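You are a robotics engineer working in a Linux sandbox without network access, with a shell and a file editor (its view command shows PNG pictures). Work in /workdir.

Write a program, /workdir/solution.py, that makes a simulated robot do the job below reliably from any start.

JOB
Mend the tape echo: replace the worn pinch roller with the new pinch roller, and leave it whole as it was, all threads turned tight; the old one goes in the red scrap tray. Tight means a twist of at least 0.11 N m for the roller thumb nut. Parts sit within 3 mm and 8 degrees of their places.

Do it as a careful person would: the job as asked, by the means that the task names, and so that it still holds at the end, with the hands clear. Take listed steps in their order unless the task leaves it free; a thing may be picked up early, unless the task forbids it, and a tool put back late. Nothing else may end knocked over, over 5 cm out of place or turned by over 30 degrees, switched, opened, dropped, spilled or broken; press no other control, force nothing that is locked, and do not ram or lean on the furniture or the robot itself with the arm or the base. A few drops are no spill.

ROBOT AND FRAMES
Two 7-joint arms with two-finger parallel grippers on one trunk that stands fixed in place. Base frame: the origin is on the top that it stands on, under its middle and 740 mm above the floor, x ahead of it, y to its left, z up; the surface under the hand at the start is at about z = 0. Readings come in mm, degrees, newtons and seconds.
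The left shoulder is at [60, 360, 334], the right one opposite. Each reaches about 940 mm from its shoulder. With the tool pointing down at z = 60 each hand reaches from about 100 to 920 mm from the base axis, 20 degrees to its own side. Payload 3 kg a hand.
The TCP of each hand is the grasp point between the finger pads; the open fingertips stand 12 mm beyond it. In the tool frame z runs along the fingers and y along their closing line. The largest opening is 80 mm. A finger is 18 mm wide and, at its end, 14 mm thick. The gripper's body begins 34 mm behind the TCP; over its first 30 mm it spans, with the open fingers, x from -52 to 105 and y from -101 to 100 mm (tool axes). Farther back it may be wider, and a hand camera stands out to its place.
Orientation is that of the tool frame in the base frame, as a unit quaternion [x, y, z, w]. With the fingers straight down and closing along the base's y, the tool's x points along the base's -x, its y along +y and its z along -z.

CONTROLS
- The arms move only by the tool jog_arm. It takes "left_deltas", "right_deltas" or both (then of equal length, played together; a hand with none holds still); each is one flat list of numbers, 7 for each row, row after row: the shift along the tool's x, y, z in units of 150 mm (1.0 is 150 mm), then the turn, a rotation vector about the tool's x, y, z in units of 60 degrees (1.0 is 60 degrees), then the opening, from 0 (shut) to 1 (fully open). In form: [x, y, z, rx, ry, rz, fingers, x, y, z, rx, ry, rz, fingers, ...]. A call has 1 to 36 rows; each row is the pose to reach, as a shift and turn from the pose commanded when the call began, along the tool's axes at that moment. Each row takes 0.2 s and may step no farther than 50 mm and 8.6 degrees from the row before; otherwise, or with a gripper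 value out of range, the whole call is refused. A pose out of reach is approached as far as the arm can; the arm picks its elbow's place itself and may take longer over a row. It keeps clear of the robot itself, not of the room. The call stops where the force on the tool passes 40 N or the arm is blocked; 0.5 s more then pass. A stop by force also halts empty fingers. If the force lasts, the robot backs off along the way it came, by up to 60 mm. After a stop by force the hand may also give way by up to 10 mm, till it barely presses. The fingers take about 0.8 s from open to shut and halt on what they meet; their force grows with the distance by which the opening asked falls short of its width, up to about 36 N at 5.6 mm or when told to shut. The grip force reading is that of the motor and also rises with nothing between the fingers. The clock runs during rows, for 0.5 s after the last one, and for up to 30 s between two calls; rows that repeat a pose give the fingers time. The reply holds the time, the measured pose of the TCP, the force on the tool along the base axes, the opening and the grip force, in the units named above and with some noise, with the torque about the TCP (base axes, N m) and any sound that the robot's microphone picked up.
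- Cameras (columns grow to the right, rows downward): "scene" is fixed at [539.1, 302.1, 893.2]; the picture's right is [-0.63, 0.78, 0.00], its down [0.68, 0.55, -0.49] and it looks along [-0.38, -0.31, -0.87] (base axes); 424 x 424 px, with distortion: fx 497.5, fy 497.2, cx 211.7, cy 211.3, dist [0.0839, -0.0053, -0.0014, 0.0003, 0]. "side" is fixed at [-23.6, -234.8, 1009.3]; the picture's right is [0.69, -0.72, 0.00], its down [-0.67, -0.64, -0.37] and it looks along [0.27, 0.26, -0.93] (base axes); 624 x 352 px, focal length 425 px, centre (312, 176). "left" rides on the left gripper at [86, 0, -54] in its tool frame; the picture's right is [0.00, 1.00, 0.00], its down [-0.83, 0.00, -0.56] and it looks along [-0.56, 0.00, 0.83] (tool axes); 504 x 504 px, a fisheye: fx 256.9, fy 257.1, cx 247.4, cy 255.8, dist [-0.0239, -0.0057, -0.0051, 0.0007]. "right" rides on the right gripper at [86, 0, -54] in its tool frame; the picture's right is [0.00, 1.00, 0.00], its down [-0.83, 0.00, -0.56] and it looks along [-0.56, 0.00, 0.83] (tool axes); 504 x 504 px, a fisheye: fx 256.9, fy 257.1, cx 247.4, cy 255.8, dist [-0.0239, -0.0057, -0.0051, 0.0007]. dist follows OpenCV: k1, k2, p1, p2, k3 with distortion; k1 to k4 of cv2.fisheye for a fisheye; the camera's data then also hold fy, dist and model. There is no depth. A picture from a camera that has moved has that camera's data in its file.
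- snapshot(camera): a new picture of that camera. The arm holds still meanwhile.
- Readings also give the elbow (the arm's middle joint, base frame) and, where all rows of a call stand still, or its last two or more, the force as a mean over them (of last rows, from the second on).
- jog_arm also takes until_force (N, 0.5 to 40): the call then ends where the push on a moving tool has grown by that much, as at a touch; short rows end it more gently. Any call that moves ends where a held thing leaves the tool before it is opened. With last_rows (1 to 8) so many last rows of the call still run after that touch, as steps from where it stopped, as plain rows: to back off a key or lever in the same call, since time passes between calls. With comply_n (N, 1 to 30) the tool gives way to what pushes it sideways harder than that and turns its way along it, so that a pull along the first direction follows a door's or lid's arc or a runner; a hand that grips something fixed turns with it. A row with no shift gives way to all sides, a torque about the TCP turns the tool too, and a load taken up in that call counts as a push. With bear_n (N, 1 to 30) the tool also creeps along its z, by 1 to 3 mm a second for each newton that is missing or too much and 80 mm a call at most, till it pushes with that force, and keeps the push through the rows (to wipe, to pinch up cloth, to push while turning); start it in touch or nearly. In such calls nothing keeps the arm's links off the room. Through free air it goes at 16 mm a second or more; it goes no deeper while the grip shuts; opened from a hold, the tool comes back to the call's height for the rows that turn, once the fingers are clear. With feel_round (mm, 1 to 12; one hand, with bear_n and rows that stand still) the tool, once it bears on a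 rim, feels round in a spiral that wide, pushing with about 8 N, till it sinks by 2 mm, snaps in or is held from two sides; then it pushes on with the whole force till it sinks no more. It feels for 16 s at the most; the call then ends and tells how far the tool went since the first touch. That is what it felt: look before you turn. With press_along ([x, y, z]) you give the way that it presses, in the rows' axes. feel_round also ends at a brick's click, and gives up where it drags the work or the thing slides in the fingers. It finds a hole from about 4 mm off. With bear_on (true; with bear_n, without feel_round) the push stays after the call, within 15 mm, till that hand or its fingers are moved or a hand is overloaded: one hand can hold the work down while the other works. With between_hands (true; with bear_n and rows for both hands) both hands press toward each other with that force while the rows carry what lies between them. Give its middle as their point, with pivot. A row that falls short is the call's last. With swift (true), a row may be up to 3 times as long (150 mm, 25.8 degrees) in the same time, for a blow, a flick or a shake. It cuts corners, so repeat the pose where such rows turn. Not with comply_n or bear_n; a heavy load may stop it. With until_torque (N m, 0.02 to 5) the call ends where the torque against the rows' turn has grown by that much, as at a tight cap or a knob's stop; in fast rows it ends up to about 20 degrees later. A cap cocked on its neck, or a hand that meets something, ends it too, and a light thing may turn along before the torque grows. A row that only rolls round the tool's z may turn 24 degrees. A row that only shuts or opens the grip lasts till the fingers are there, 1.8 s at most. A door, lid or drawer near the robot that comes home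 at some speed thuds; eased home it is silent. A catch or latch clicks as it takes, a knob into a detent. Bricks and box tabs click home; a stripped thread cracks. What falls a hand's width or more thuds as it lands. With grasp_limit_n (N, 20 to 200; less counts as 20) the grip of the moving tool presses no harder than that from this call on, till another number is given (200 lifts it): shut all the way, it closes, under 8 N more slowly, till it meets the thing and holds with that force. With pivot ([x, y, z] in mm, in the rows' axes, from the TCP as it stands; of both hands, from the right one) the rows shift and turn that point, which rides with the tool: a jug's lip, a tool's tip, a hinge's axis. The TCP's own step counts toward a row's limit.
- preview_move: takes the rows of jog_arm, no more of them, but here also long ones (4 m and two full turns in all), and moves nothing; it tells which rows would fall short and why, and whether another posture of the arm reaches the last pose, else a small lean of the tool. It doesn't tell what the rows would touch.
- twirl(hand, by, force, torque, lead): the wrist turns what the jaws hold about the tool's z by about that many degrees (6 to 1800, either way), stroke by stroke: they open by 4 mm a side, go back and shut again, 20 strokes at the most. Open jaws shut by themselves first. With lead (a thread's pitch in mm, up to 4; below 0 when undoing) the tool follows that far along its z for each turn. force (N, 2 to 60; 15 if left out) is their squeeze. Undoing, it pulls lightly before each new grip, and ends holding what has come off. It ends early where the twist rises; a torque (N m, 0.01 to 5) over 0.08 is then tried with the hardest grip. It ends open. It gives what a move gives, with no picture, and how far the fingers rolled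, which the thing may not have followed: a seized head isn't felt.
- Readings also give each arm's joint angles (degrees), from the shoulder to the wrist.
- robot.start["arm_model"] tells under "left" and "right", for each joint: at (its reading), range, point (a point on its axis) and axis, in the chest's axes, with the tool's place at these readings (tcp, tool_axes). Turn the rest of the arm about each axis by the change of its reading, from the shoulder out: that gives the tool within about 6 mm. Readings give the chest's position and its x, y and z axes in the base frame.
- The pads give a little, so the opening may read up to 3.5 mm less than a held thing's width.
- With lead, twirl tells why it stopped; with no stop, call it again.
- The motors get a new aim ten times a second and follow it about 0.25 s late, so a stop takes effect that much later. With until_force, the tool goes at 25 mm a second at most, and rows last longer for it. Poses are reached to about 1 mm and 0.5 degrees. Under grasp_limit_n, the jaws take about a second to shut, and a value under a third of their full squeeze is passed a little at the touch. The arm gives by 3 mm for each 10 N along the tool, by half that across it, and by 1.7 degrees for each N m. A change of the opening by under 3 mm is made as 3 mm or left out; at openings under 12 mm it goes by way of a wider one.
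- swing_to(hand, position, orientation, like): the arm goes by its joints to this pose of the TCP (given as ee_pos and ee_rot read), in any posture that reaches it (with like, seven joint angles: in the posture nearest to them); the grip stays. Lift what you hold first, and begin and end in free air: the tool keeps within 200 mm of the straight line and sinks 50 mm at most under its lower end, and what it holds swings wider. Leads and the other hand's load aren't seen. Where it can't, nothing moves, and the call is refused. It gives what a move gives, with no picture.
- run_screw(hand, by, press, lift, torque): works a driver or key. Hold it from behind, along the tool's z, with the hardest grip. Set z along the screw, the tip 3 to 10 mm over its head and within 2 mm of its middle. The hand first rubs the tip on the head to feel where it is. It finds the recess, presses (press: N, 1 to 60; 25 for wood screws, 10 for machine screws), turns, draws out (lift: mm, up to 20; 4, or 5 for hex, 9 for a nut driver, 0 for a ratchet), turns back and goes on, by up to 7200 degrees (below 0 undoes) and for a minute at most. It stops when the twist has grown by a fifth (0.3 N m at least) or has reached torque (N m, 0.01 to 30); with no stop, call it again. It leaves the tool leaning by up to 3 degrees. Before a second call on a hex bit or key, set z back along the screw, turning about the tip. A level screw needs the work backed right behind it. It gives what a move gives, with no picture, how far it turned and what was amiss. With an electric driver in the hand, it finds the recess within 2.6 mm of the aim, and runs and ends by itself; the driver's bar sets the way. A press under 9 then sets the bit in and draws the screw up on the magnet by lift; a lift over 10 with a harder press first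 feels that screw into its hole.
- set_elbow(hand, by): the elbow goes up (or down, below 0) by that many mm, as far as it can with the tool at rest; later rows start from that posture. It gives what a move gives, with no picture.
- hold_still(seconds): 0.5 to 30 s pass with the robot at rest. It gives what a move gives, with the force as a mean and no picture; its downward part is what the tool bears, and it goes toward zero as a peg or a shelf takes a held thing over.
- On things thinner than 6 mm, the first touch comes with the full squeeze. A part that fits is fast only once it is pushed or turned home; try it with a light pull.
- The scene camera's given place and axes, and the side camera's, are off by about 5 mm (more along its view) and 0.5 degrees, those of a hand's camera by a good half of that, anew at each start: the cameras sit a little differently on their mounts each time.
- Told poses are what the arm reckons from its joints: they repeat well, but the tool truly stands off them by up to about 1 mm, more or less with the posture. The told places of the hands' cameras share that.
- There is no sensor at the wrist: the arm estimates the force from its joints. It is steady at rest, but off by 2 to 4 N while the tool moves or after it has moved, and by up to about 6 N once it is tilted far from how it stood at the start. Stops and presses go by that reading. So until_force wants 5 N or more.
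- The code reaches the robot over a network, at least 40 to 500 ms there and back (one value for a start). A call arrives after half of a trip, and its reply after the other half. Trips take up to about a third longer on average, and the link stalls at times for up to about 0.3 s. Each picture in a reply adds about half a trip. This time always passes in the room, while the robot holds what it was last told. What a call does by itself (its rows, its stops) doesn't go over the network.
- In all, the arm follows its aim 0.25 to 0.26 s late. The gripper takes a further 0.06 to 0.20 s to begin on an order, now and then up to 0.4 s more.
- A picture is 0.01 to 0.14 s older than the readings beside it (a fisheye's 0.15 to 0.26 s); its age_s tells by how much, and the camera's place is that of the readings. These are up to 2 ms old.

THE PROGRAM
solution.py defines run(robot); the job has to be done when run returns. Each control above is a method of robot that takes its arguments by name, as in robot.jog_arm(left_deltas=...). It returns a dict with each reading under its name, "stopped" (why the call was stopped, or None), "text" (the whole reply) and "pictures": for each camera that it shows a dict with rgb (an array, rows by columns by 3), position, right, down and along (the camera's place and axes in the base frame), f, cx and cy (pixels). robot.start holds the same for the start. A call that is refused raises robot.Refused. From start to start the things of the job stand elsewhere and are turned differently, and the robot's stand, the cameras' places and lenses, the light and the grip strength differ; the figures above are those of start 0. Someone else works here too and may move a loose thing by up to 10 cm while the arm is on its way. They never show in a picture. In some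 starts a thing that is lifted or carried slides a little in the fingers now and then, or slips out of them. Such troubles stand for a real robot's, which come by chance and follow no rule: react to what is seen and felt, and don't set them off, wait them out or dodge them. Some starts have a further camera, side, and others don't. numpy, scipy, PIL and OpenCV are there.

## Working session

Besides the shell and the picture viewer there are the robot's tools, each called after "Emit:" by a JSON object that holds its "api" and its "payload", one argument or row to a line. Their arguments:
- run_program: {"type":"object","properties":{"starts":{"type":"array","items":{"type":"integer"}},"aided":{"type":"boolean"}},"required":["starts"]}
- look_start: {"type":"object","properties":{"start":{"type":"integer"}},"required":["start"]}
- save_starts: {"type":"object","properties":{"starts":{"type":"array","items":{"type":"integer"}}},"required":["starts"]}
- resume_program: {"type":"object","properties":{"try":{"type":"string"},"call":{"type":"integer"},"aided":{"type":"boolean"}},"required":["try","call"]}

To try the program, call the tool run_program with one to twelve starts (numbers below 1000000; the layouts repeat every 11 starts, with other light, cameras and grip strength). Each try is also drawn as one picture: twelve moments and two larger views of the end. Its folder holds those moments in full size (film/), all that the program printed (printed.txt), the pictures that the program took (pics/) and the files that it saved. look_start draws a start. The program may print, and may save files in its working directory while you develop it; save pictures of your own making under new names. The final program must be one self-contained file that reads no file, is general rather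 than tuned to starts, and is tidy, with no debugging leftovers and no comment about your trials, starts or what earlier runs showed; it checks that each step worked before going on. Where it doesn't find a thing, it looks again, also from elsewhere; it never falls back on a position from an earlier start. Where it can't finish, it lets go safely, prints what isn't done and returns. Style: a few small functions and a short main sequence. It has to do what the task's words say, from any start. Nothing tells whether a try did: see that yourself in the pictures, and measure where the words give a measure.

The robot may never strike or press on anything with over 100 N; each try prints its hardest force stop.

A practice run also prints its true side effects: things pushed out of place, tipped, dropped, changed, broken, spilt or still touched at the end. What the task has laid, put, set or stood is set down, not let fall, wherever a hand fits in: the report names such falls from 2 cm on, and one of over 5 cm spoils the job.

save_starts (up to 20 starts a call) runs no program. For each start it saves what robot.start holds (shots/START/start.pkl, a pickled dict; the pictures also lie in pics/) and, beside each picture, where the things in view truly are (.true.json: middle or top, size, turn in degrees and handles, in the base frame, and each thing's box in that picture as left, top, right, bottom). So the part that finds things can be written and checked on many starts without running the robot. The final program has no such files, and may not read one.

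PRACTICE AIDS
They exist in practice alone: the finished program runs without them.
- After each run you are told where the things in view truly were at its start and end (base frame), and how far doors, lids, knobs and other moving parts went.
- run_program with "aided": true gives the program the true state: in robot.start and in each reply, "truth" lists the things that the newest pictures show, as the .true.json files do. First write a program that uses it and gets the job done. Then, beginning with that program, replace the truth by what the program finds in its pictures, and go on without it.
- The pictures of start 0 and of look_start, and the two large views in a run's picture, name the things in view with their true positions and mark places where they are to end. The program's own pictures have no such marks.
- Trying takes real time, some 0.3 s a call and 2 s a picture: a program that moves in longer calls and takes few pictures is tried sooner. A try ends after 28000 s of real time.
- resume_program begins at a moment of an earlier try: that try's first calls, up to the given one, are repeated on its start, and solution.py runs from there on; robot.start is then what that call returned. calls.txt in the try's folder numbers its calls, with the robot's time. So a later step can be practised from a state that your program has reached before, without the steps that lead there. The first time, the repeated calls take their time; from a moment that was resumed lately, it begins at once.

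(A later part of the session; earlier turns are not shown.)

View /workdir/tmp/all_scene.png

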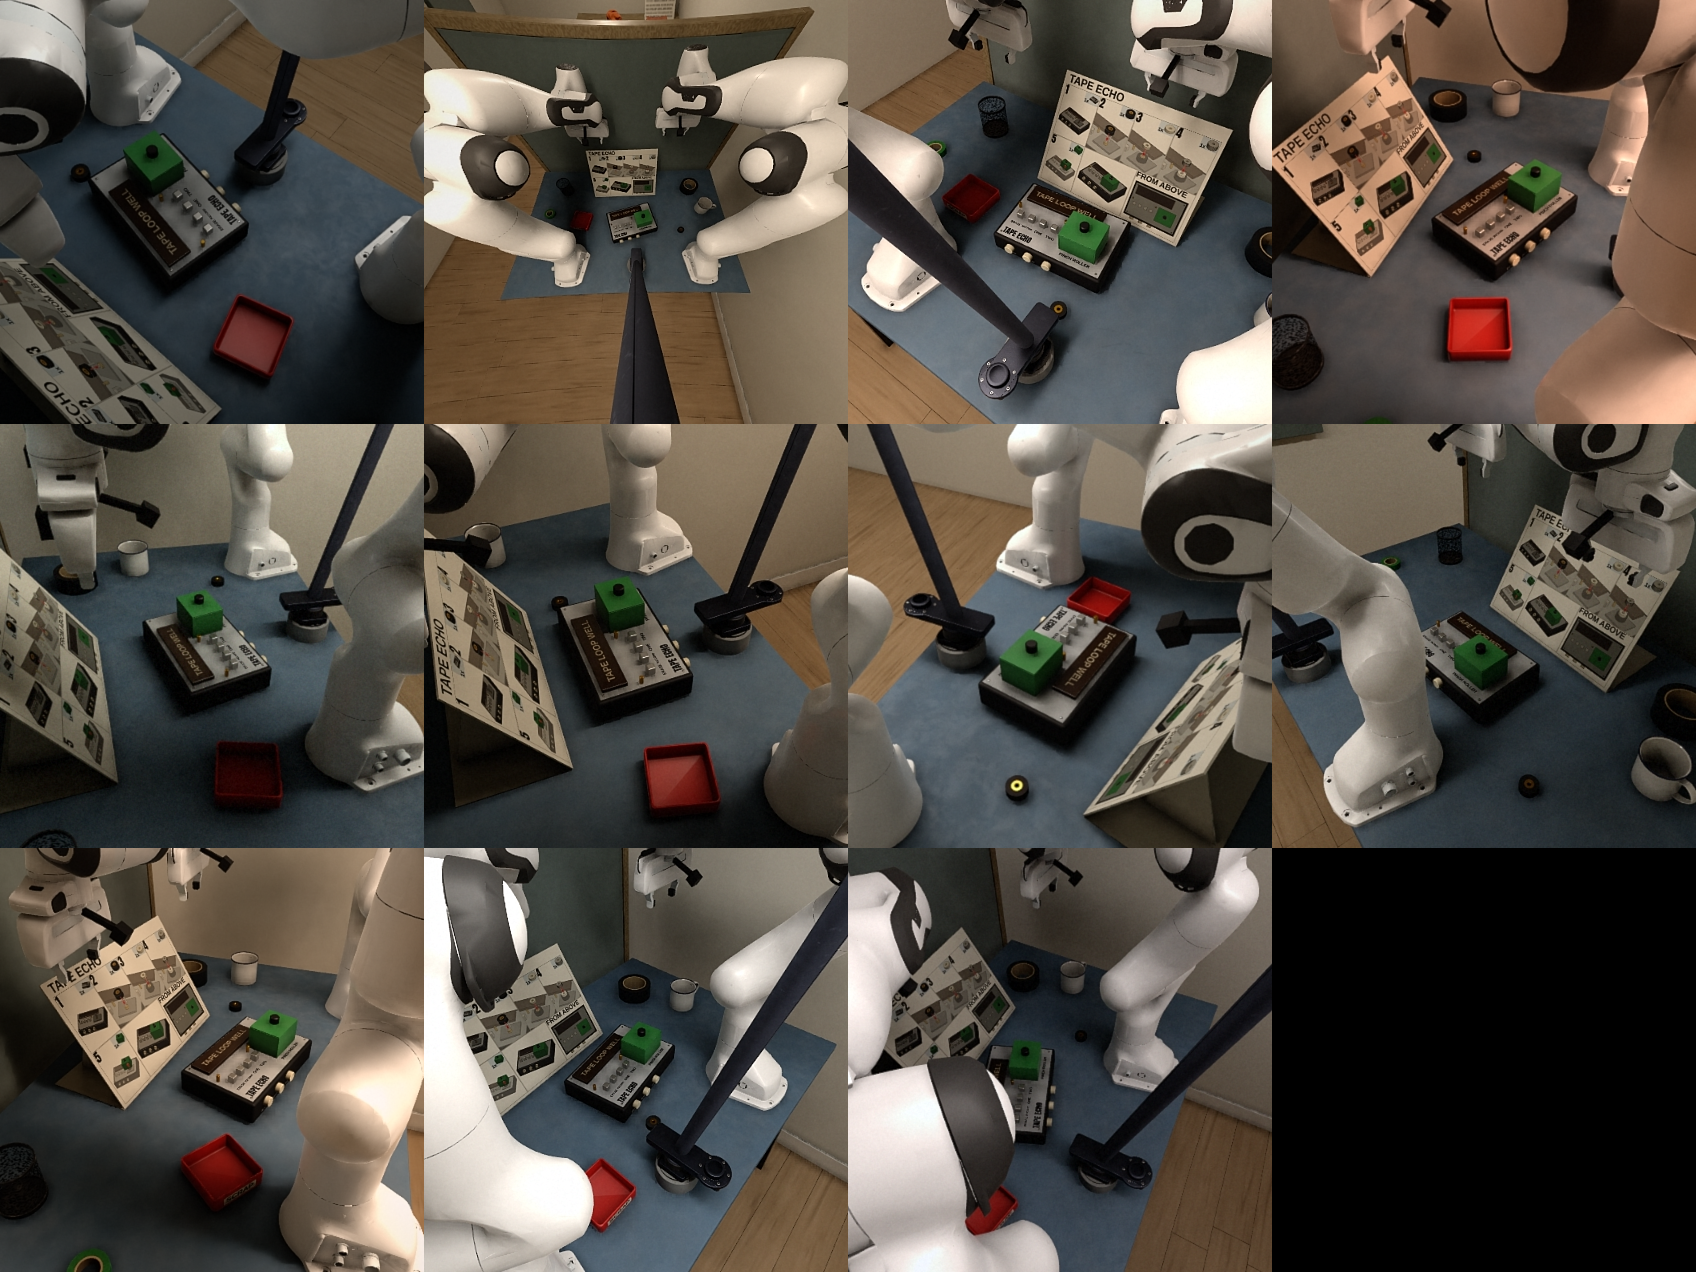

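View /workdir/tmp/all_side.png

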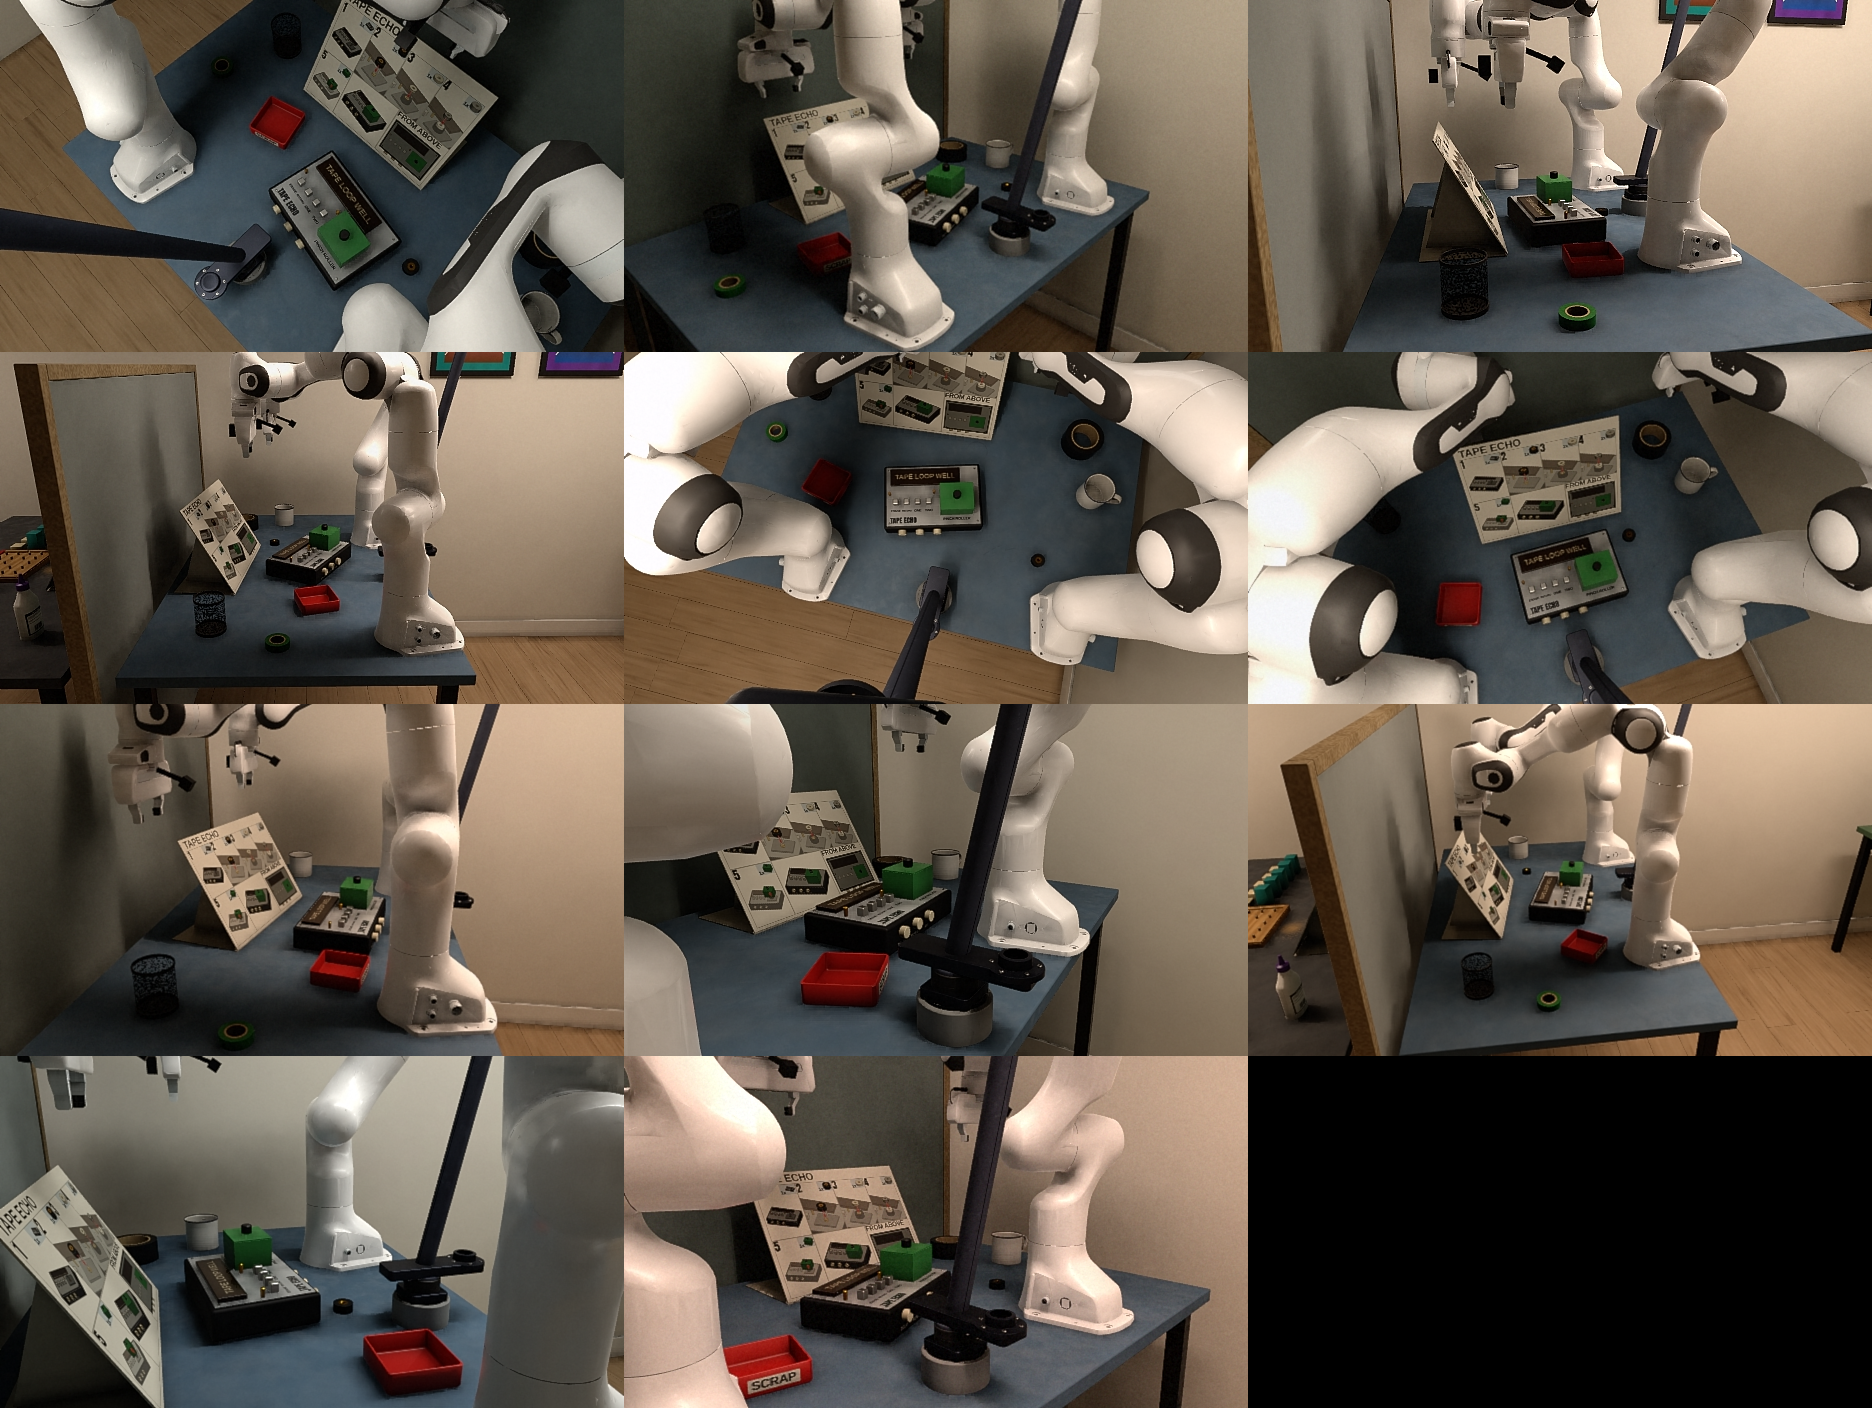

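```bash
cd /workdir; cat > lib0.py <<'EOF'
import numpy as np, cv2, pickle
from scipy.spatial.transform import Rotation as Rot
DOWN = np.array([[-1.,0,0],[0,1,0],[0,0,-1]])
def down(yaw=0., pitch=0.):
    return Rot.from_euler('z',yaw,degrees=True).as_matrix() @ Rot.from_euler('y',-pitch,degrees=True).as_matrix() @ DOWN
class Arm:
    def __init__(s, robot, name):
        s.robot, s.name, s.r = robot, name, robot.start
        s.grip = min(1,s.r[name+'_opening']/80)
        s.n=0
    def get(s,k): return np.array(s.r[s.name+'_'+k],float)
    @property
    def pos(s): return s.get('ee_pos')
    @property
    def rot(s): return Rot.from_quat(s.get('ee_rot')).as_matrix()
    def show(s,tag=''):
        print(tag, 't',s.r['time'], s.name, 'pos',s.pos,'rv',np.round(Rot.from_matrix(s.rot@DOWN.T).as_rotvec(degrees=True),2),'F',s.get('wrist_force'),'T',s.get('ft_torque'),'op',s.get('opening'),'gf',s.get('finger_force'),'stop',s.r['stopped'],'q',s.get('joint angles'))
    def move(s,pos=None,rot=None,grip=None,step=40.,turn=8.,hold=0,**kw):
        p0,R0=s.pos,s.rot
        pos=p0 if pos is None else np.array(pos,float); rot=R0 if rot is None else rot
        if grip is not None: s.grip=grip
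        d=R0.T@(pos-p0); rv=Rot.from_matrix(R0.T@rot).as_rotvec(degrees=True)
        n=int(max(1,np.ceil(np.linalg.norm(d)/step),np.ceil(np.linalg.norm(rv)/turn)))
        rows=[[*(d*min(1,k/n)/150),*(rv*min(1,k/n)/60),s.grip] for k in range(1,n+1+hold)]
        s.r=s.robot.jog_arm(**{s.name+'_deltas':[float(v) for r in rows for v in r]},**kw)
        s.show('move')
        return s.r
    def snap(s,tag=None,cam=None):
        r=s.robot.snapshot(camera=cam or s.name)
        p=r['pictures'][cam or s.name]
        if tag: pickle.dump(dict(pic=p,truth=r.get('truth'),r={k:v for k,v in r.items() if k!='pictures'}),open(tag+'.pkl','wb'))
        return p
def truth(r,name):
    t=r['truth']
    t=t['things'] if isinstance(t,dict) else t
    for x in t:
        if x['name']==name: return x
EOF
cat lib0.py > solution.py; cat >> solution.py <<'EOF'
def run(robot):
    print(robot.start['truth'])
    print([m for m in dir(robot) if not m.startswith('_')])
    L=Arm(robot,'left'); R=Arm(robot,'right')
    L.move([430,150,330],down(0,10))
    print(L.r['text']); print(L.r.keys(), L.r['pictures'].keys())
    for y in (170,70,-30,-130):
        L.move([485,y,235],down(0,22)); L.snap('leaf%d'%y)
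    L.move([420,-70,150],down(0,22)); L.snap('leafb1')
    L.move([420,30,150],down(0,22)); L.snap('leafb2')
    L.move([420,150,150],down(0,22)); L.snap('leafb3')
    L.move([400,300,350],down(0,0))
    R.move([230,-136,280],down(0,0)); R.snap('top1')
    print(R.r['text'])
    R.move([200,-136,200],down(0,0)); R.snap('top2')
EOF
```

```text
(no output)
```

Emit:
{"api": "run_program", "payload": {
  "starts": [0],
  "aided": true
}}

```text
start 0: the program ran to its end; ended at 17 s after 20 calls; force stops 0; side effects: none; picture: runs/002_start0/film.png
truly, at the start (base frame, mm): tape echo middle [210.0, -76.0, 55.0], turned -102.0 degrees; new pinch roller middle [260.0, -285.0, 8.0], turned 143.0 degrees; green roller hood middle [181.0, -136.0, 101.0], turned -102.0 degrees; red scrap tray inside top [310.0, 207.0, 4.0], turned -76.0 degrees; tape echo leaflet middle [529.0, 24.0, 133.0], turned -91.0 degrees; enamel mug middle [350.0, -550.0, 40.0], turned -102.0 degrees; duct tape middle [520.0, -480.0, 24.0], turned -105.0 degrees
truly, at the end (base frame, mm): tape echo middle [210.0, -76.0, 55.0], turned -102.0 degrees; new pinch roller middle [260.0, -285.0, 8.0], turned 143.0 degrees; green roller hood middle [181.0, -136.0, 101.0], turned -102.0 degrees; red scrap tray inside top [310.0, 207.0, 4.0], turned -76.0 degrees; pen pot middle [510.0, 370.0, 49.0], turned -71.0 degrees; red scrap tray middle [310.0, 207.0, 18.0], turned -76.0 degrees; tape echo leaflet middle [529.0, 24.0, 133.0], turned -91.0 degrees; insulating tape middle [330.0, 450.0, 10.0], turned -76.0 degrees
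 -0.12 -21.9    0.12] F [ 0.7 -0.2  0.3] T [ 0.21 -0.09  0.03] op 80.1 gf 0.1 stop None q [ 17.6 -11.2   6.  153.9 -24.   18.6  45.4]
move t 4.3 left pos [485.1  69.6 234.9] rv [  0.12 -21.9    0.12] F [ 0.2  0.4 -1. ] T [-0.04 -0.21  0.19] op 80.1 gf 0.1 stop None q [ 19.9  -3.   14.9 143.3 -29.5  24.3  60.4]
move t 5.7 left pos [484.6 -29.6 234.4] rv [  0.23 -22.37  -0.46] F [0.3 0.2 0.2] T [-0.03 -0.02 -0.08] op 80.1 gf 0.0 stop None q [ 24.9   7.2  19.4 129.8 -35.3  31.7  71.7]
move t 6.9 left pos [ 485.2 -130.2  235.4] rv [ -0.12 -21.9    0.23] F [ 0.6 -0.4 -0.7] T [ 0.12 -0.17 -0.12] op 80.1 gf 0.0 stop None q [ 32.   19.4  21.  112.4 -37.5  41.3  78.2]
move t 8.4 left pos [419.9 -69.9 149.9] rv [ -0.23 -22.15   0.12] F [ 1.9  0.2 -0.2] T [ 0.14 -0.04  0.04] op 80.1 gf 0.0 stop None q [ 34.   16.1  16.6 130.7 -50.3  27.8  93.6]
move t 9.7 left pos [421.   30.5 150.6] rv [ -0.12 -21.9    0.  ] F [ 0.7 -0.9  0.7] T [ 0.25 -0.02 -0.06] op 80.1 gf 0.0 stop None q [ 27.9   6.2  12.6 145.2 -53.5  19.1  89.9]
move t 10.9 left pos [419.5 149.4 150.8] rv [ -0.12 -21.79   0.  ] F [ 1.1 -1.3  0.6] T [ 0.17 -0.13  0.06] op 80.1 gf 0.0 stop None q [ 19.4  -3.1   4.7 158.4 -61.9   9.6  84.2]
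move t 13.1 left pos [399.4 298.5 350.5] rv [ 0.11 -0.46 -0.34] F [-0.2 -0.5 -0.9] T [ 0.01 -0.08  0.08] op 80.1 gf 0.0 stop None q [ 33.7 -40.6 -20.6 150.9 -14.5  68.1  22.8]
move t 15.3 right pos [ 229.8 -136.1  280.1] rv [-0.46 -0.11 -0.11] F [-1.2 -0.7  0.2] T [ 0.08 -0.19  0.13] op 80.1 gf 0.1 stop None q [ 17.1 -57.4  36.4 166.   32.1  69.1  26.2]
time: 15.3
left_ee_pos: [399.6, 298.7, 350.6]
left_ee_rot: [0.002, 1.0, 0.003, 0.003]
left_wrist_force: [-0.2, -0.5, -0.8]
left_ft_torque: [0.01, -0.07, 0.07]
left_opening: 80.1
left_finger_force: 0.1
left_joint angles: [33.6, -40.5, -20.5, 150.9, -14.6, 68.2, 23.0]
left_elbow: [-46.1, 465.2, 624.1]
right_ee_pos: [229.8, -136.1, 280.1]
right_ee_rot: [0.001, 1.0, -0.004, 0.001]
right_wrist_force: [-1.2, -0.7, 0.2]
right_ft_torque: [0.08, -0.19, 0.13]
right_opening: 80.1
right_finger_force: 0.1
right_joint angles: [17.1, -57.4, 36.4, 166.0, 32.1, 69.1, 26.2]
right_elbow: [-175.1, -381.1, 560.0]
right joints allow a turn about the tool's z of: [120.0, -310.0]
chest position: [0.2, -0.1, 334.0]
chest axes: [[1.0, 0.0, 0.0], [0.0, 1.0, 0.0], [0.0, 0.0, 1.0]]
move t 16.6 right pos [ 199.5 -135.7  200. ] rv [0.11 0.23 0.  ] F [-0.6  0.3  0.5] T [-0.09 -0.15  0.06] op 80.1 gf 0.0 stop None q [ 14.4 -61.5  56.6 173.6  54.2  65.3  20.2]
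```

```bash
cd /workdir; ls -R runs/002_start0; head -c 2500 runs/002_start0/printed.txt; cat runs/002_start0/calls.txt
```

```text
runs/002_start0:
calls.txt
film
film.png
leaf-130.pkl
leaf-30.pkl
leaf170.pkl
leaf70.pkl
leafb1.pkl
leafb2.pkl
leafb3.pkl
pics
printed.txt
solution.py
top1.pkl
top2.pkl

runs/002_start0/film:
00_0s.png
01_0s.png
02_6s.png
03_6s.png
04_6s.png
05_11s.png
06_11s.png
07_17s.png
08_17s.png
09_17s.png
10_17s.png
11_17s.png

runs/002_start0/pics:
000_left.json
000_left.png
000_right.json
000_right.png
000_scene.json
000_scene.png
000_side.json
000_side.png
003_left.json
003_left.png
005_left.json
005_left.png
008_left.json
008_left.png
010_left.json
010_left.png
012_left.json
012_left.png
014_left.json
014_left.png
017_left.json
017_left.png
020_right.json
020_right.png
023_right.json
023_right.png
[{'name': 'tape echo', 'centre': [210.0, -76.0, 55.0], 'size': [280.0, 202.0, 110.0], 'yaw': -102.0, 'tilt': 0, 'foot_top_z': [0.0, 110.0]}, {'name': 'new pinch roller', 'centre': [260.0, -285.0, 8.0], 'size': [37.0, 37.0, 16.0], 'yaw': 143.0, 'tilt': 0, 'foot_top_z': [0.0, 16.0]}, {'name': 'green roller hood', 'centre': [181.0, -136.0, 101.0], 'size': [91.0, 75.0, 77.0], 'yaw': -102.0, 'tilt': 0, 'foot_top_z': [62.0, 139.0]}, {'name': 'red scrap tray inside', 'top': [310.0, 207.0, 4.0], 'size': [96.0, 96.0], 'yaw': -76.0}, {'name': 'tape echo leaflet', 'centre': [529.0, 24.0, 133.0], 'size': [420.0, 193.0, 265.0], 'yaw': -91.0, 'tilt': 0, 'foot_top_z': [0.0, 265.0]}, {'name': 'enamel mug', 'centre': [350.0, -550.0, 40.0], 'size': [118.0, 86.0, 80.0], 'yaw': -102.0, 'tilt': 0, 'foot_top_z': [0.0, 80.0], 'handles': [[338.0, -606.0, 51.0]]}, {'name': 'duct tape', 'centre': [520.0, -480.0, 24.0], 'size': [115.0, 115.0, 48.0], 'yaw': -105.0, 'tilt': 0, 'foot_top_z':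 [0.0, 48.0]}]
['Refused', 'start']
move t 1.9 left pos [429.2 150.5 330.1] rv [ 0.   -9.87  0.  ] F [-0.3 -0.1 -0.5] T [ 0.15 -0.14  0.16] op 80.1 gf 0.0 stop None q [ 28.9 -25.6   2.2 147.5  -5.4  49.7  34.1]
time: 1.9
left_ee_pos: [429.2, 150.5, 330.1]
left_ee_rot: [0.0, 0.996, 0.0, 0.086]
left_wrist_force: [-0.3, -0.1, -0.5]
left_ft_torque: [0.15, -0.14, 0.16]
left_opening: 80.1
left_finger_force: 0.0
left_joint angles: [28.9, -25.6, 2.2, 147.5, -5.4, 49.7, 34.1]
left_elbow: [3.9, 387.1, 655.0]
right_ee_pos: [343.5, -412.5, 376.1]
right_ee_rot: [0.0, 1.0, 0.0, 0.0]
right_wrist_force: [-1.1, -0.2, 0.2]
right_ft_torque: [0.04, -0.15, -0.01]
right_opening: 80.1
right_finger_force: 0.1
right_joint angles: [-9.0, -50.7, -1.2, 154.9, -1.0, 75.8, -9.5]
right_elbow: [-130.0, -332.2, 598.1]
left joints allow a turn about the tool's z of: [280.0, -130.0]
chest position: [0.2, -0.1, 334.0]
chest axes: [[1.0, 0.0002, 0.0], [-0.0002, 1.0, 0.0], [0.0, 0.0, 1.0]]
dict_keys(['stopped', 'text', 'time', 'left_ee_pos', 'left_ee_rot', 'left_wrist_force', 'left_ft_torque', 'left_opening', 'left_finger_force', 'left_joint angles', 'left_elbow', 'right_ee_pos', 'right_ee_rot', 'right_wrist_force', 'right_ft_torque', 'right_opening', 'right_finger_force', 'right_joint angles', 'right_elbow', "left joints allow a turn about the tool's z of", 'chest position', 'chest axes', 'truth', 'pictures']) dict_keys([])
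move t 3.0 left pos [485.7 169.5 235.2] rv [ -0.12 -21.9    0.12] F [ 0.7 -0.2  0.3] T [ 0.21 -0.09  0.03] op 80.1 1.9 s jog_arm
2 3.0 s jog_arm
3 3.1 s snapshot
4 4.3 s jog_arm
5 4.3 s snapshot
6 5.7 s jog_arm
7 5.8 s snapshot
8 6.9 s jog_arm
9 7.0 s snapshot
10 8.4 s jog_arm
11 8.4 s snapshot
12 9.7 s jog_arm
13 9.7 s snapshot
14 10.9 s jog_arm
15 11.0 s snapshot
16 13.1 s jog_arm
17 15.3 s jog_arm
18 15.4 s snapshot
19 16.6 s jog_arm
20 16.6 s snapshot
```

```bash
cd /workdir; cat > viz.py <<'EOF'
import numpy as np, cv2, pickle, json
def project(p, X):
    X=np.asarray(X,float); d=X-np.array(p['position'])
    x,y,z=d@np.array(p['right']),d@np.array(p['down']),d@np.array(p['along'])
    k=np.array(p.get('dist',[0]*5)); fy=p.get('fy',p['f'])
    if p.get('model')=='fisheye':
        r=np.hypot(x,y); t=np.arctan2(r,z); t2=t*t
        s=t*(1+t2*(k[0]+t2*(k[1]+t2*(k[2]+t2*k[3]))))/np.maximum(r,1e-9)
        u,v=x*s,y*s
    else:
        a,b=x/z,y/z; r2=a*a+b*b; s=1+r2*(k[0]+r2*(k[1]+r2*k[4]))
        u=a*s+2*k[2]*a*b+k[3]*(r2+2*a*a); v=b*s+k[2]*(r2+2*b*b)+2*k[3]*a*b
    return np.stack([p['f']*u+p['cx'],fy*v+p['cy']],-1)
def plane(p,o,ex,ey,w,h,res):
    gx,gy=np.meshgrid(np.arange(-w/2,w/2,res),np.arange(-h/2,h/2,res))
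    X=np.array(o,float)+gx[...,None]*np.array(ex,float)+gy[...,None]*np.array(ey,float)
    uv=project(p,X).astype(np.float32)
    return cv2.remap(p['rgb'],uv[...,0],uv[...,1],cv2.INTER_CUBIC)
def persp(p,target,fov,n=700,up=(0,0,1)):
    c=np.array(p['position']); a=np.array(target,float)-c; a/=np.linalg.norm(a)
    r=np.cross(a,up); r/=np.linalg.norm(r); d=np.cross(a,r)
    w=2*np.tan(np.radians(fov/2))*100
    return plane(p,c+100*a,r,d,w,w,w/n)[:n,:n]
def load(f):
    if f.endswith('.pkl'): return pickle.load(open(f,'rb'))['pic']
    p=json.load(open(f[:-4]+'.json')); p={k:(np.array(v) if isinstance(v,list) else v) for k,v in p.items()}
    p['rgb']=cv2.imread(f)[...,::-1].copy(); return p
def gain(im,g=0.7):
    f=im.astype(np.float32); f/=np.percentile(f,99.5)+1e-6
    return (np.clip(f,0,1)**g*255).astype(np.uint8)
def save(f,im): cv2.imwrite(f,np.ascontiguousarray(im[...,::-1]))
def grid(ims,n):
    h=max(i.shape[0] for i in ims); w=max(i.shape[1] for i in ims)
    ims=[cv2.copyMakeBorder(i,0,h-i.shape[0],0,w-i.shape[1],cv2.BORDER_CONSTANT) for i in ims]
    while len(ims)%n: ims.append(np.zeros_like(ims[0]))
    return np.vstack([np.hstack(ims[i:i+n]) for i in range(0,len(ims),n)])
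EOF
python3 -c "
from viz import *
d='runs/002_start0/'
ims=[]
for n in ['leaf170','leaf70','leaf-30','leaf-130','leafb3','leafb2','leafb1']:
    p=load(d+n+'.pkl'); ims.append(gain(persp(p,p['position']+100*p['along'],80,650)))
save('tmp/a.png',grid(ims[:4],2)); save('tmp/b.png',grid(ims[4:],2))
save('tmp/c.png',grid([cv2.resize(gain(load(d+n+'.pkl')['rgb']),None,fx=1.7,fy=1.7) for n in ['top1','top2']],2))
"
```

```text
(no output)
```

View /workdir/tmp/a.png

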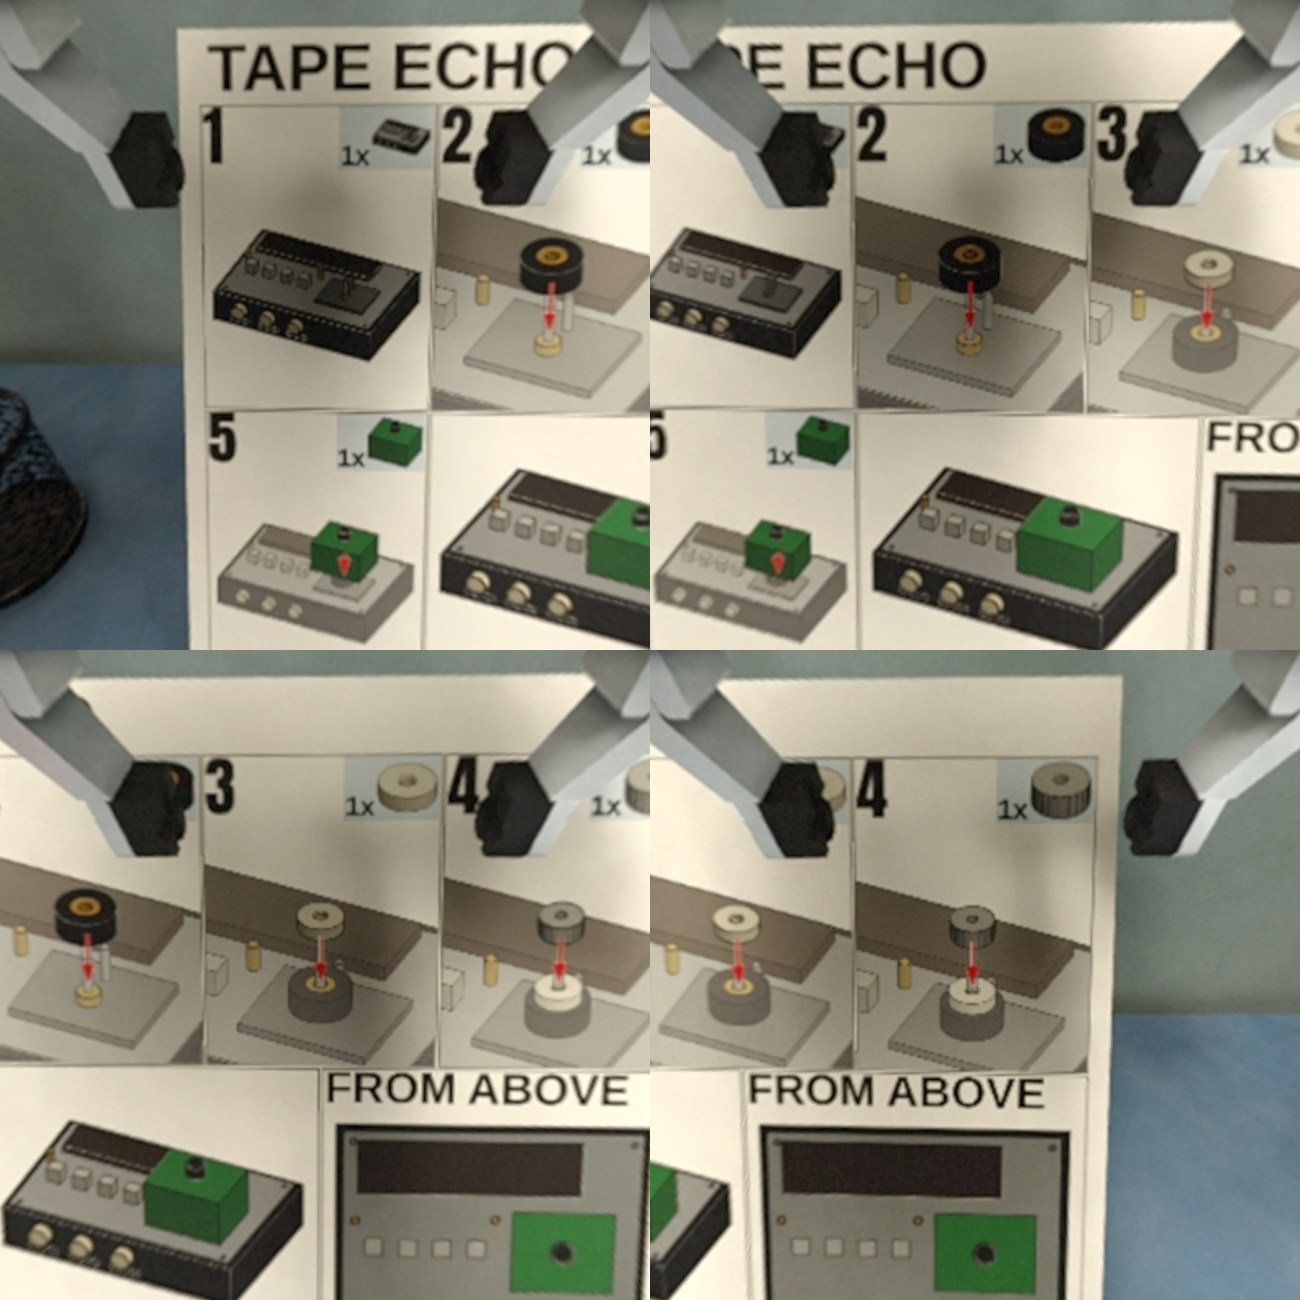

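View /workdir/tmp/b.png

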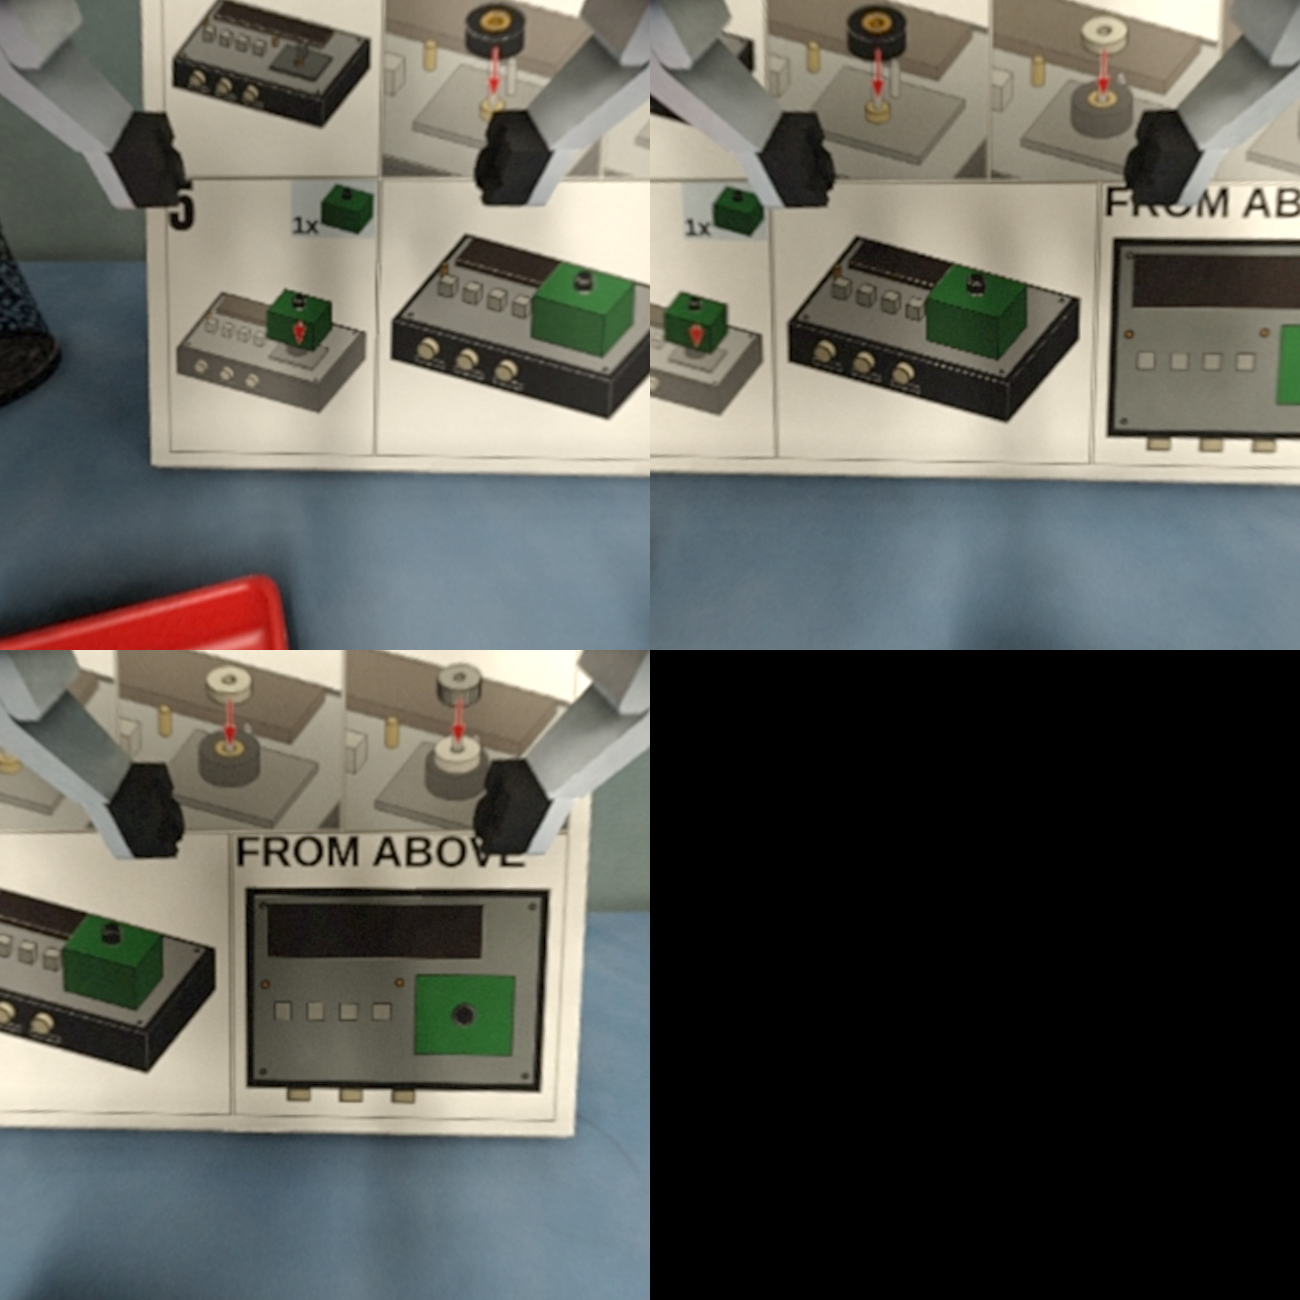

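View /workdir/tmp/c.png

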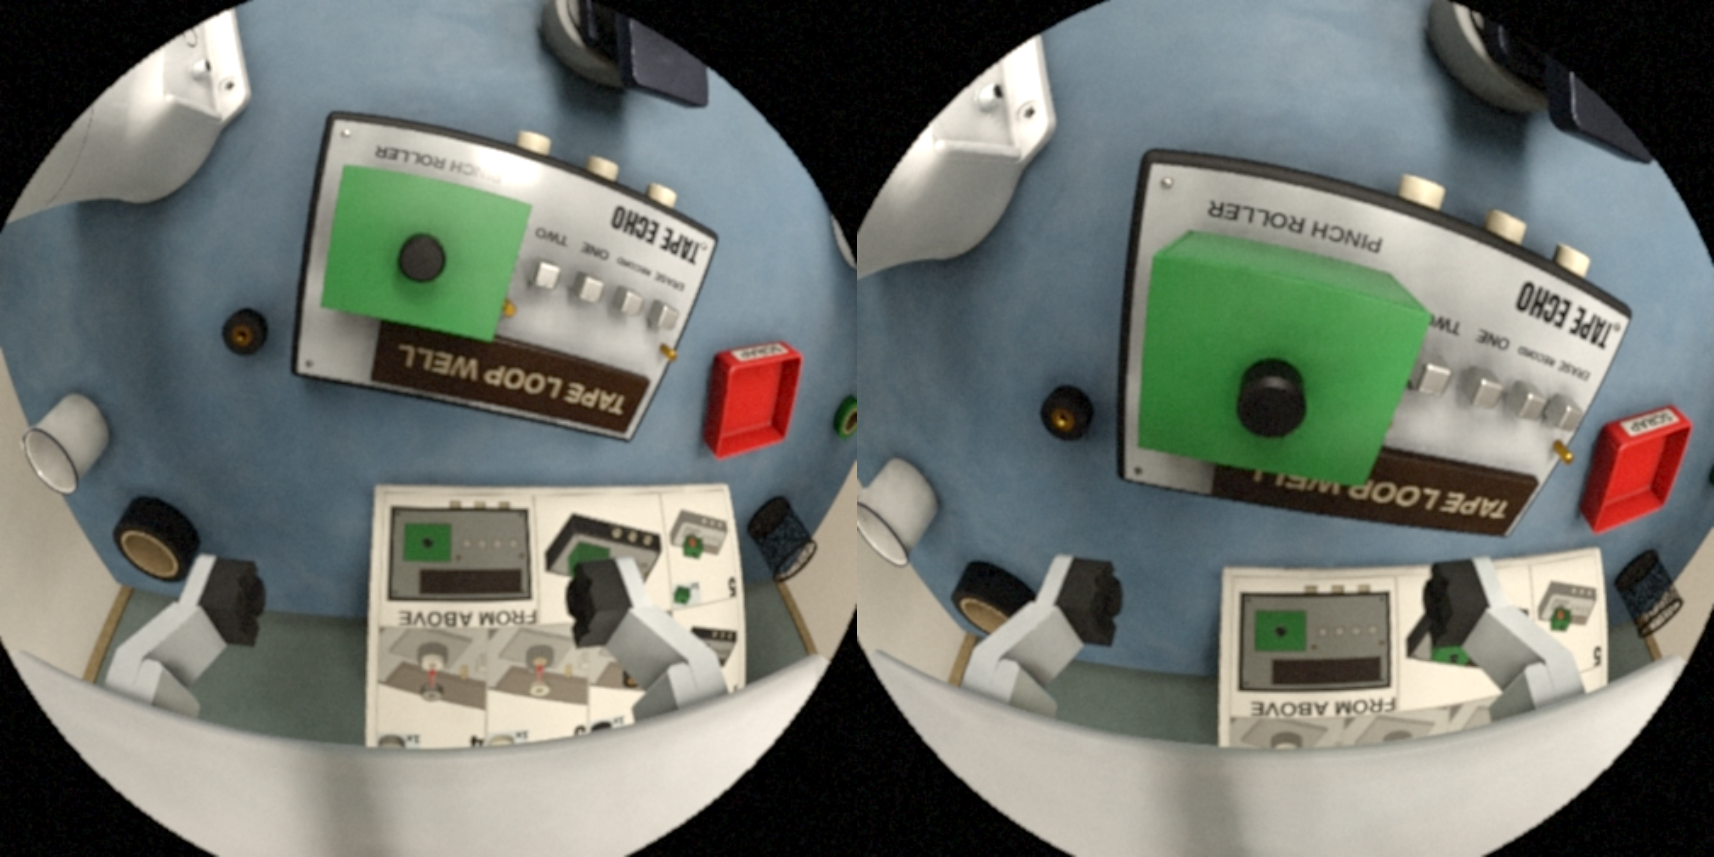

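```bash
cd /workdir; cat lib0.py > solution.py; cat >> solution.py <<'EOF'
def run(robot):
    L=Arm(robot,'left'); R=Arm(robot,'right')
    L.move([400,300,400],down(0,0))
    Q=down(-12)
    R.move([181,-136,260],Q); R.snap('h0')
    R.move([181,-136,170],Q,grip=0.6); R.snap('h1')
    R.move([181,-136,137],Q); R.snap('h2')
    R.move(grip=0,grasp_limit_n=25); R.snap('h3')
    R.move([181,-136,230],Q,step=10); R.snap('h4')
    robot.hold_still(seconds=1)
    R.move([370,-370,230],Q); R.snap('h5')
    R.move([370,-370,90],Q); 
    R.move([370,-370,65],Q,until_force=6); print(R.r['text'])
    R.move(grip=0.7); 
    R.move([370,-370,230],Q); R.snap('h6')
    R.move([220,-140,230],Q,grip=1); R.snap('s0'); print(R.snap() is None, R.r.get('truth'))
    R.move([200,-140,150],Q); R.snap('s1')
    R.move([181,-136,130],Q); R.snap('s2')
    R.move([181,-136,150],down(-102)); R.snap('s3')
    R.move([181,-136,130],down(-102)); R.snap('s4')
    R.move([200,-136,150],down(-12,30)); R.snap('s5')
    print(robot.snapshot(camera='right')['truth'])
EOF
```

```text
(no output)
```

Emit:
{"api": "run_program", "payload": {
  "starts": [0],
  "aided": true
}}

```text
start 0: the program ran to its end; ended at 33 s after 33 calls; force stops 0; side effects: none; picture: runs/003_start0/film.png
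truly, at the start (base frame, mm): tape echo middle [210.0, -76.0, 55.0], turned -102.0 degrees; new pinch roller middle [260.0, -285.0, 8.0], turned 143.0 degrees; green roller hood middle [181.0, -136.0, 101.0], turned -102.0 degrees; red scrap tray inside top [310.0, 207.0, 4.0], turned -76.0 degrees; tape echo leaflet middle [529.0, 24.0, 133.0], turned -91.0 degrees; enamel mug middle [350.0, -550.0, 40.0], turned -102.0 degrees; duct tape middle [520.0, -480.0, 24.0], turned -105.0 degrees
truly, at the end (base frame, mm): tape echo middle [210.0, -76.0, 55.0], turned -102.0 degrees; new pinch roller middle [260.0, -285.0, 8.0], turned 143.0 degrees; white roller washer middle [175.0, -135.0, 96.0], turned -102.0 degrees; roller thumb nut middle [175.0, -135.0, 107.0], turned -102.0 degrees; green roller hood middle [415.0, -425.0, 39.0], turned 170.0 degrees; worn pinch roller middle [175.0, -135.0, 84.0], turned -102.0 degrees; red scrap tray inside top [310.0, 207.0, 4.0], turned -76.0 degrees; tape echo leaflet middle [529.0, 24.0, 133.0], turned -91.0 degrees; pen pot middle [510.0, 370.0, 49.0], turned -71.0 degrees; red scrap tray middle [310.0, 207.0, 18.0], turned -76.0 degrees; insulating tape middle [330.0, 450.0, 10.0], turned -76.0 degrees
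6.0, 'tilt': 0, 'foot_top_z': [0.0, 19.0]}]
move t 24.6 right pos [ 199.8 -140.2  150.6] rv [  0.     0.23 -11.82] F [-1.   0.6 -0.4] T [-0.06 -0.16  0.01] op 80.1 gf 0.0 stop None q [  2.1 -80.8  80.8 173.6  79.9  82.   20.2]
move t 25.6 right pos [ 188.6 -135.4  137.3] rv [  0.     0.11 -11.71] F [-1.2  0.6  0.6] T [-0.05 -0.21  0.02] op 80.1 gf 0.2 stop None q [  3.9 -97.8  89.3 173.9  90.2  97.9  21.8]
move t 28.8 right pos [ 181.4 -135.   149.9] rv [  -0.53   -0.13 -102.59] F [-0.6 -0.3 -0.6] T [-0.07 -0.12  0.14] op 80.1 gf 0.0 stop None q [  5.  -98.1  85.7 173.8  86.3  98.8 113.8]
move t 29.7 right pos [ 181.4 -134.9  149.8] rv [  -0.53   -0.13 -102.34] F [-0.5 -0.1 -0.7] T [-0.09 -0.11  0.13] op 80.1 gf 0.0 stop None q [  5.  -98.1  85.7 173.8  86.3  98.8 113.6]
move t 32.5 right pos [ 197.1 -135.   150.9] rv [ -3.15 -26.35 -25.42] F [-1.3  1.2  0.9] T [-0.16 -0.08  0.  ] op 80.1 gf 0.1 stop None q [ 22.3 -98.6  99.  173.7  80.2  80.   54.8]
[{'name': 'tape echo', 'centre': [210.0, -76.0, 55.0], 'size': [280.0, 202.0, 110.0], 'yaw': -102.0, 'tilt': 0, 'foot_top_z': [0.0, 110.0]}, {'name': 'new pinch roller', 'centre': [260.0, -285.0, 8.0], 'size': [37.0, 37.0, 16.0], 'yaw': 143.0, 'tilt': 0, 'foot_top_z': [0.0, 16.0]}, {'name': 'white roller washer', 'centre': [175.0, -135.0, 96.0], 'size': [26.0, 26.0, 8.0], 'yaw': -102.0, 'tilt': 0, 'foot_top_z': [92.0, 100.0]}, {'name': 'roller thumb nut', 'centre': [175.0, -135.0, 107.0], 'size': [24.0, 24.0, 12.0], 'yaw': -102.0, 'tilt': 0, 'foot_top_z': [101.0, 113.0]}, {'name': 'green roller hood', 'centre': [415.0, -425.0, 39.0], 'size': [91.0, 75.0, 77.0], 'yaw': 170.0, 'tilt': 153, 'foot_top_z': [-16.0, 94.0]}, {'name': 'worn pinch roller', 'centre': [175.0, -135.0, 84.0], 'size': [37.0, 37.0, 16.0], 'yaw': -102.0, 'tilt':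 0, 'foot_top_z': [76.0, 92.0]}, {'name': 'red scrap tray inside', 'top': [310.0, 207.0, 4.0], 'size': [96.0, 96.0], 'yaw': -76.0}, {'name': 'tape echo leaflet', 'centre': [529.0, 24.0, 133.0], 'size': [420.0, 193.0, 265.0], 'yaw': -91.0, 'tilt': 0, 'foot_top_z': [0.0, 265.0]}, {'name': 'pen pot', 'centre': [510.0, 370.0, 49.0], 'size': [80.0, 80.0, 98.0], 'yaw': -71.0, 'tilt': 0, 'foot_top_z': [0.0, 98.0]}, {'name': 'red scrap tray', 'centre': [310.0, 207.0, 18.0], 'size': [110.0, 110.0, 35.0], 'yaw': -76.0, 'tilt': 0, 'foot_top_z': [0.0, 35.0]}, {'name': 'insulating tape', 'centre': [330.0, 450.0, 10.0], 'size': [62.0, 62.0, 19.0], 'yaw': -76.0, 'tilt': 0, 'foot_top_z': [0.0, 19.0]}]
```

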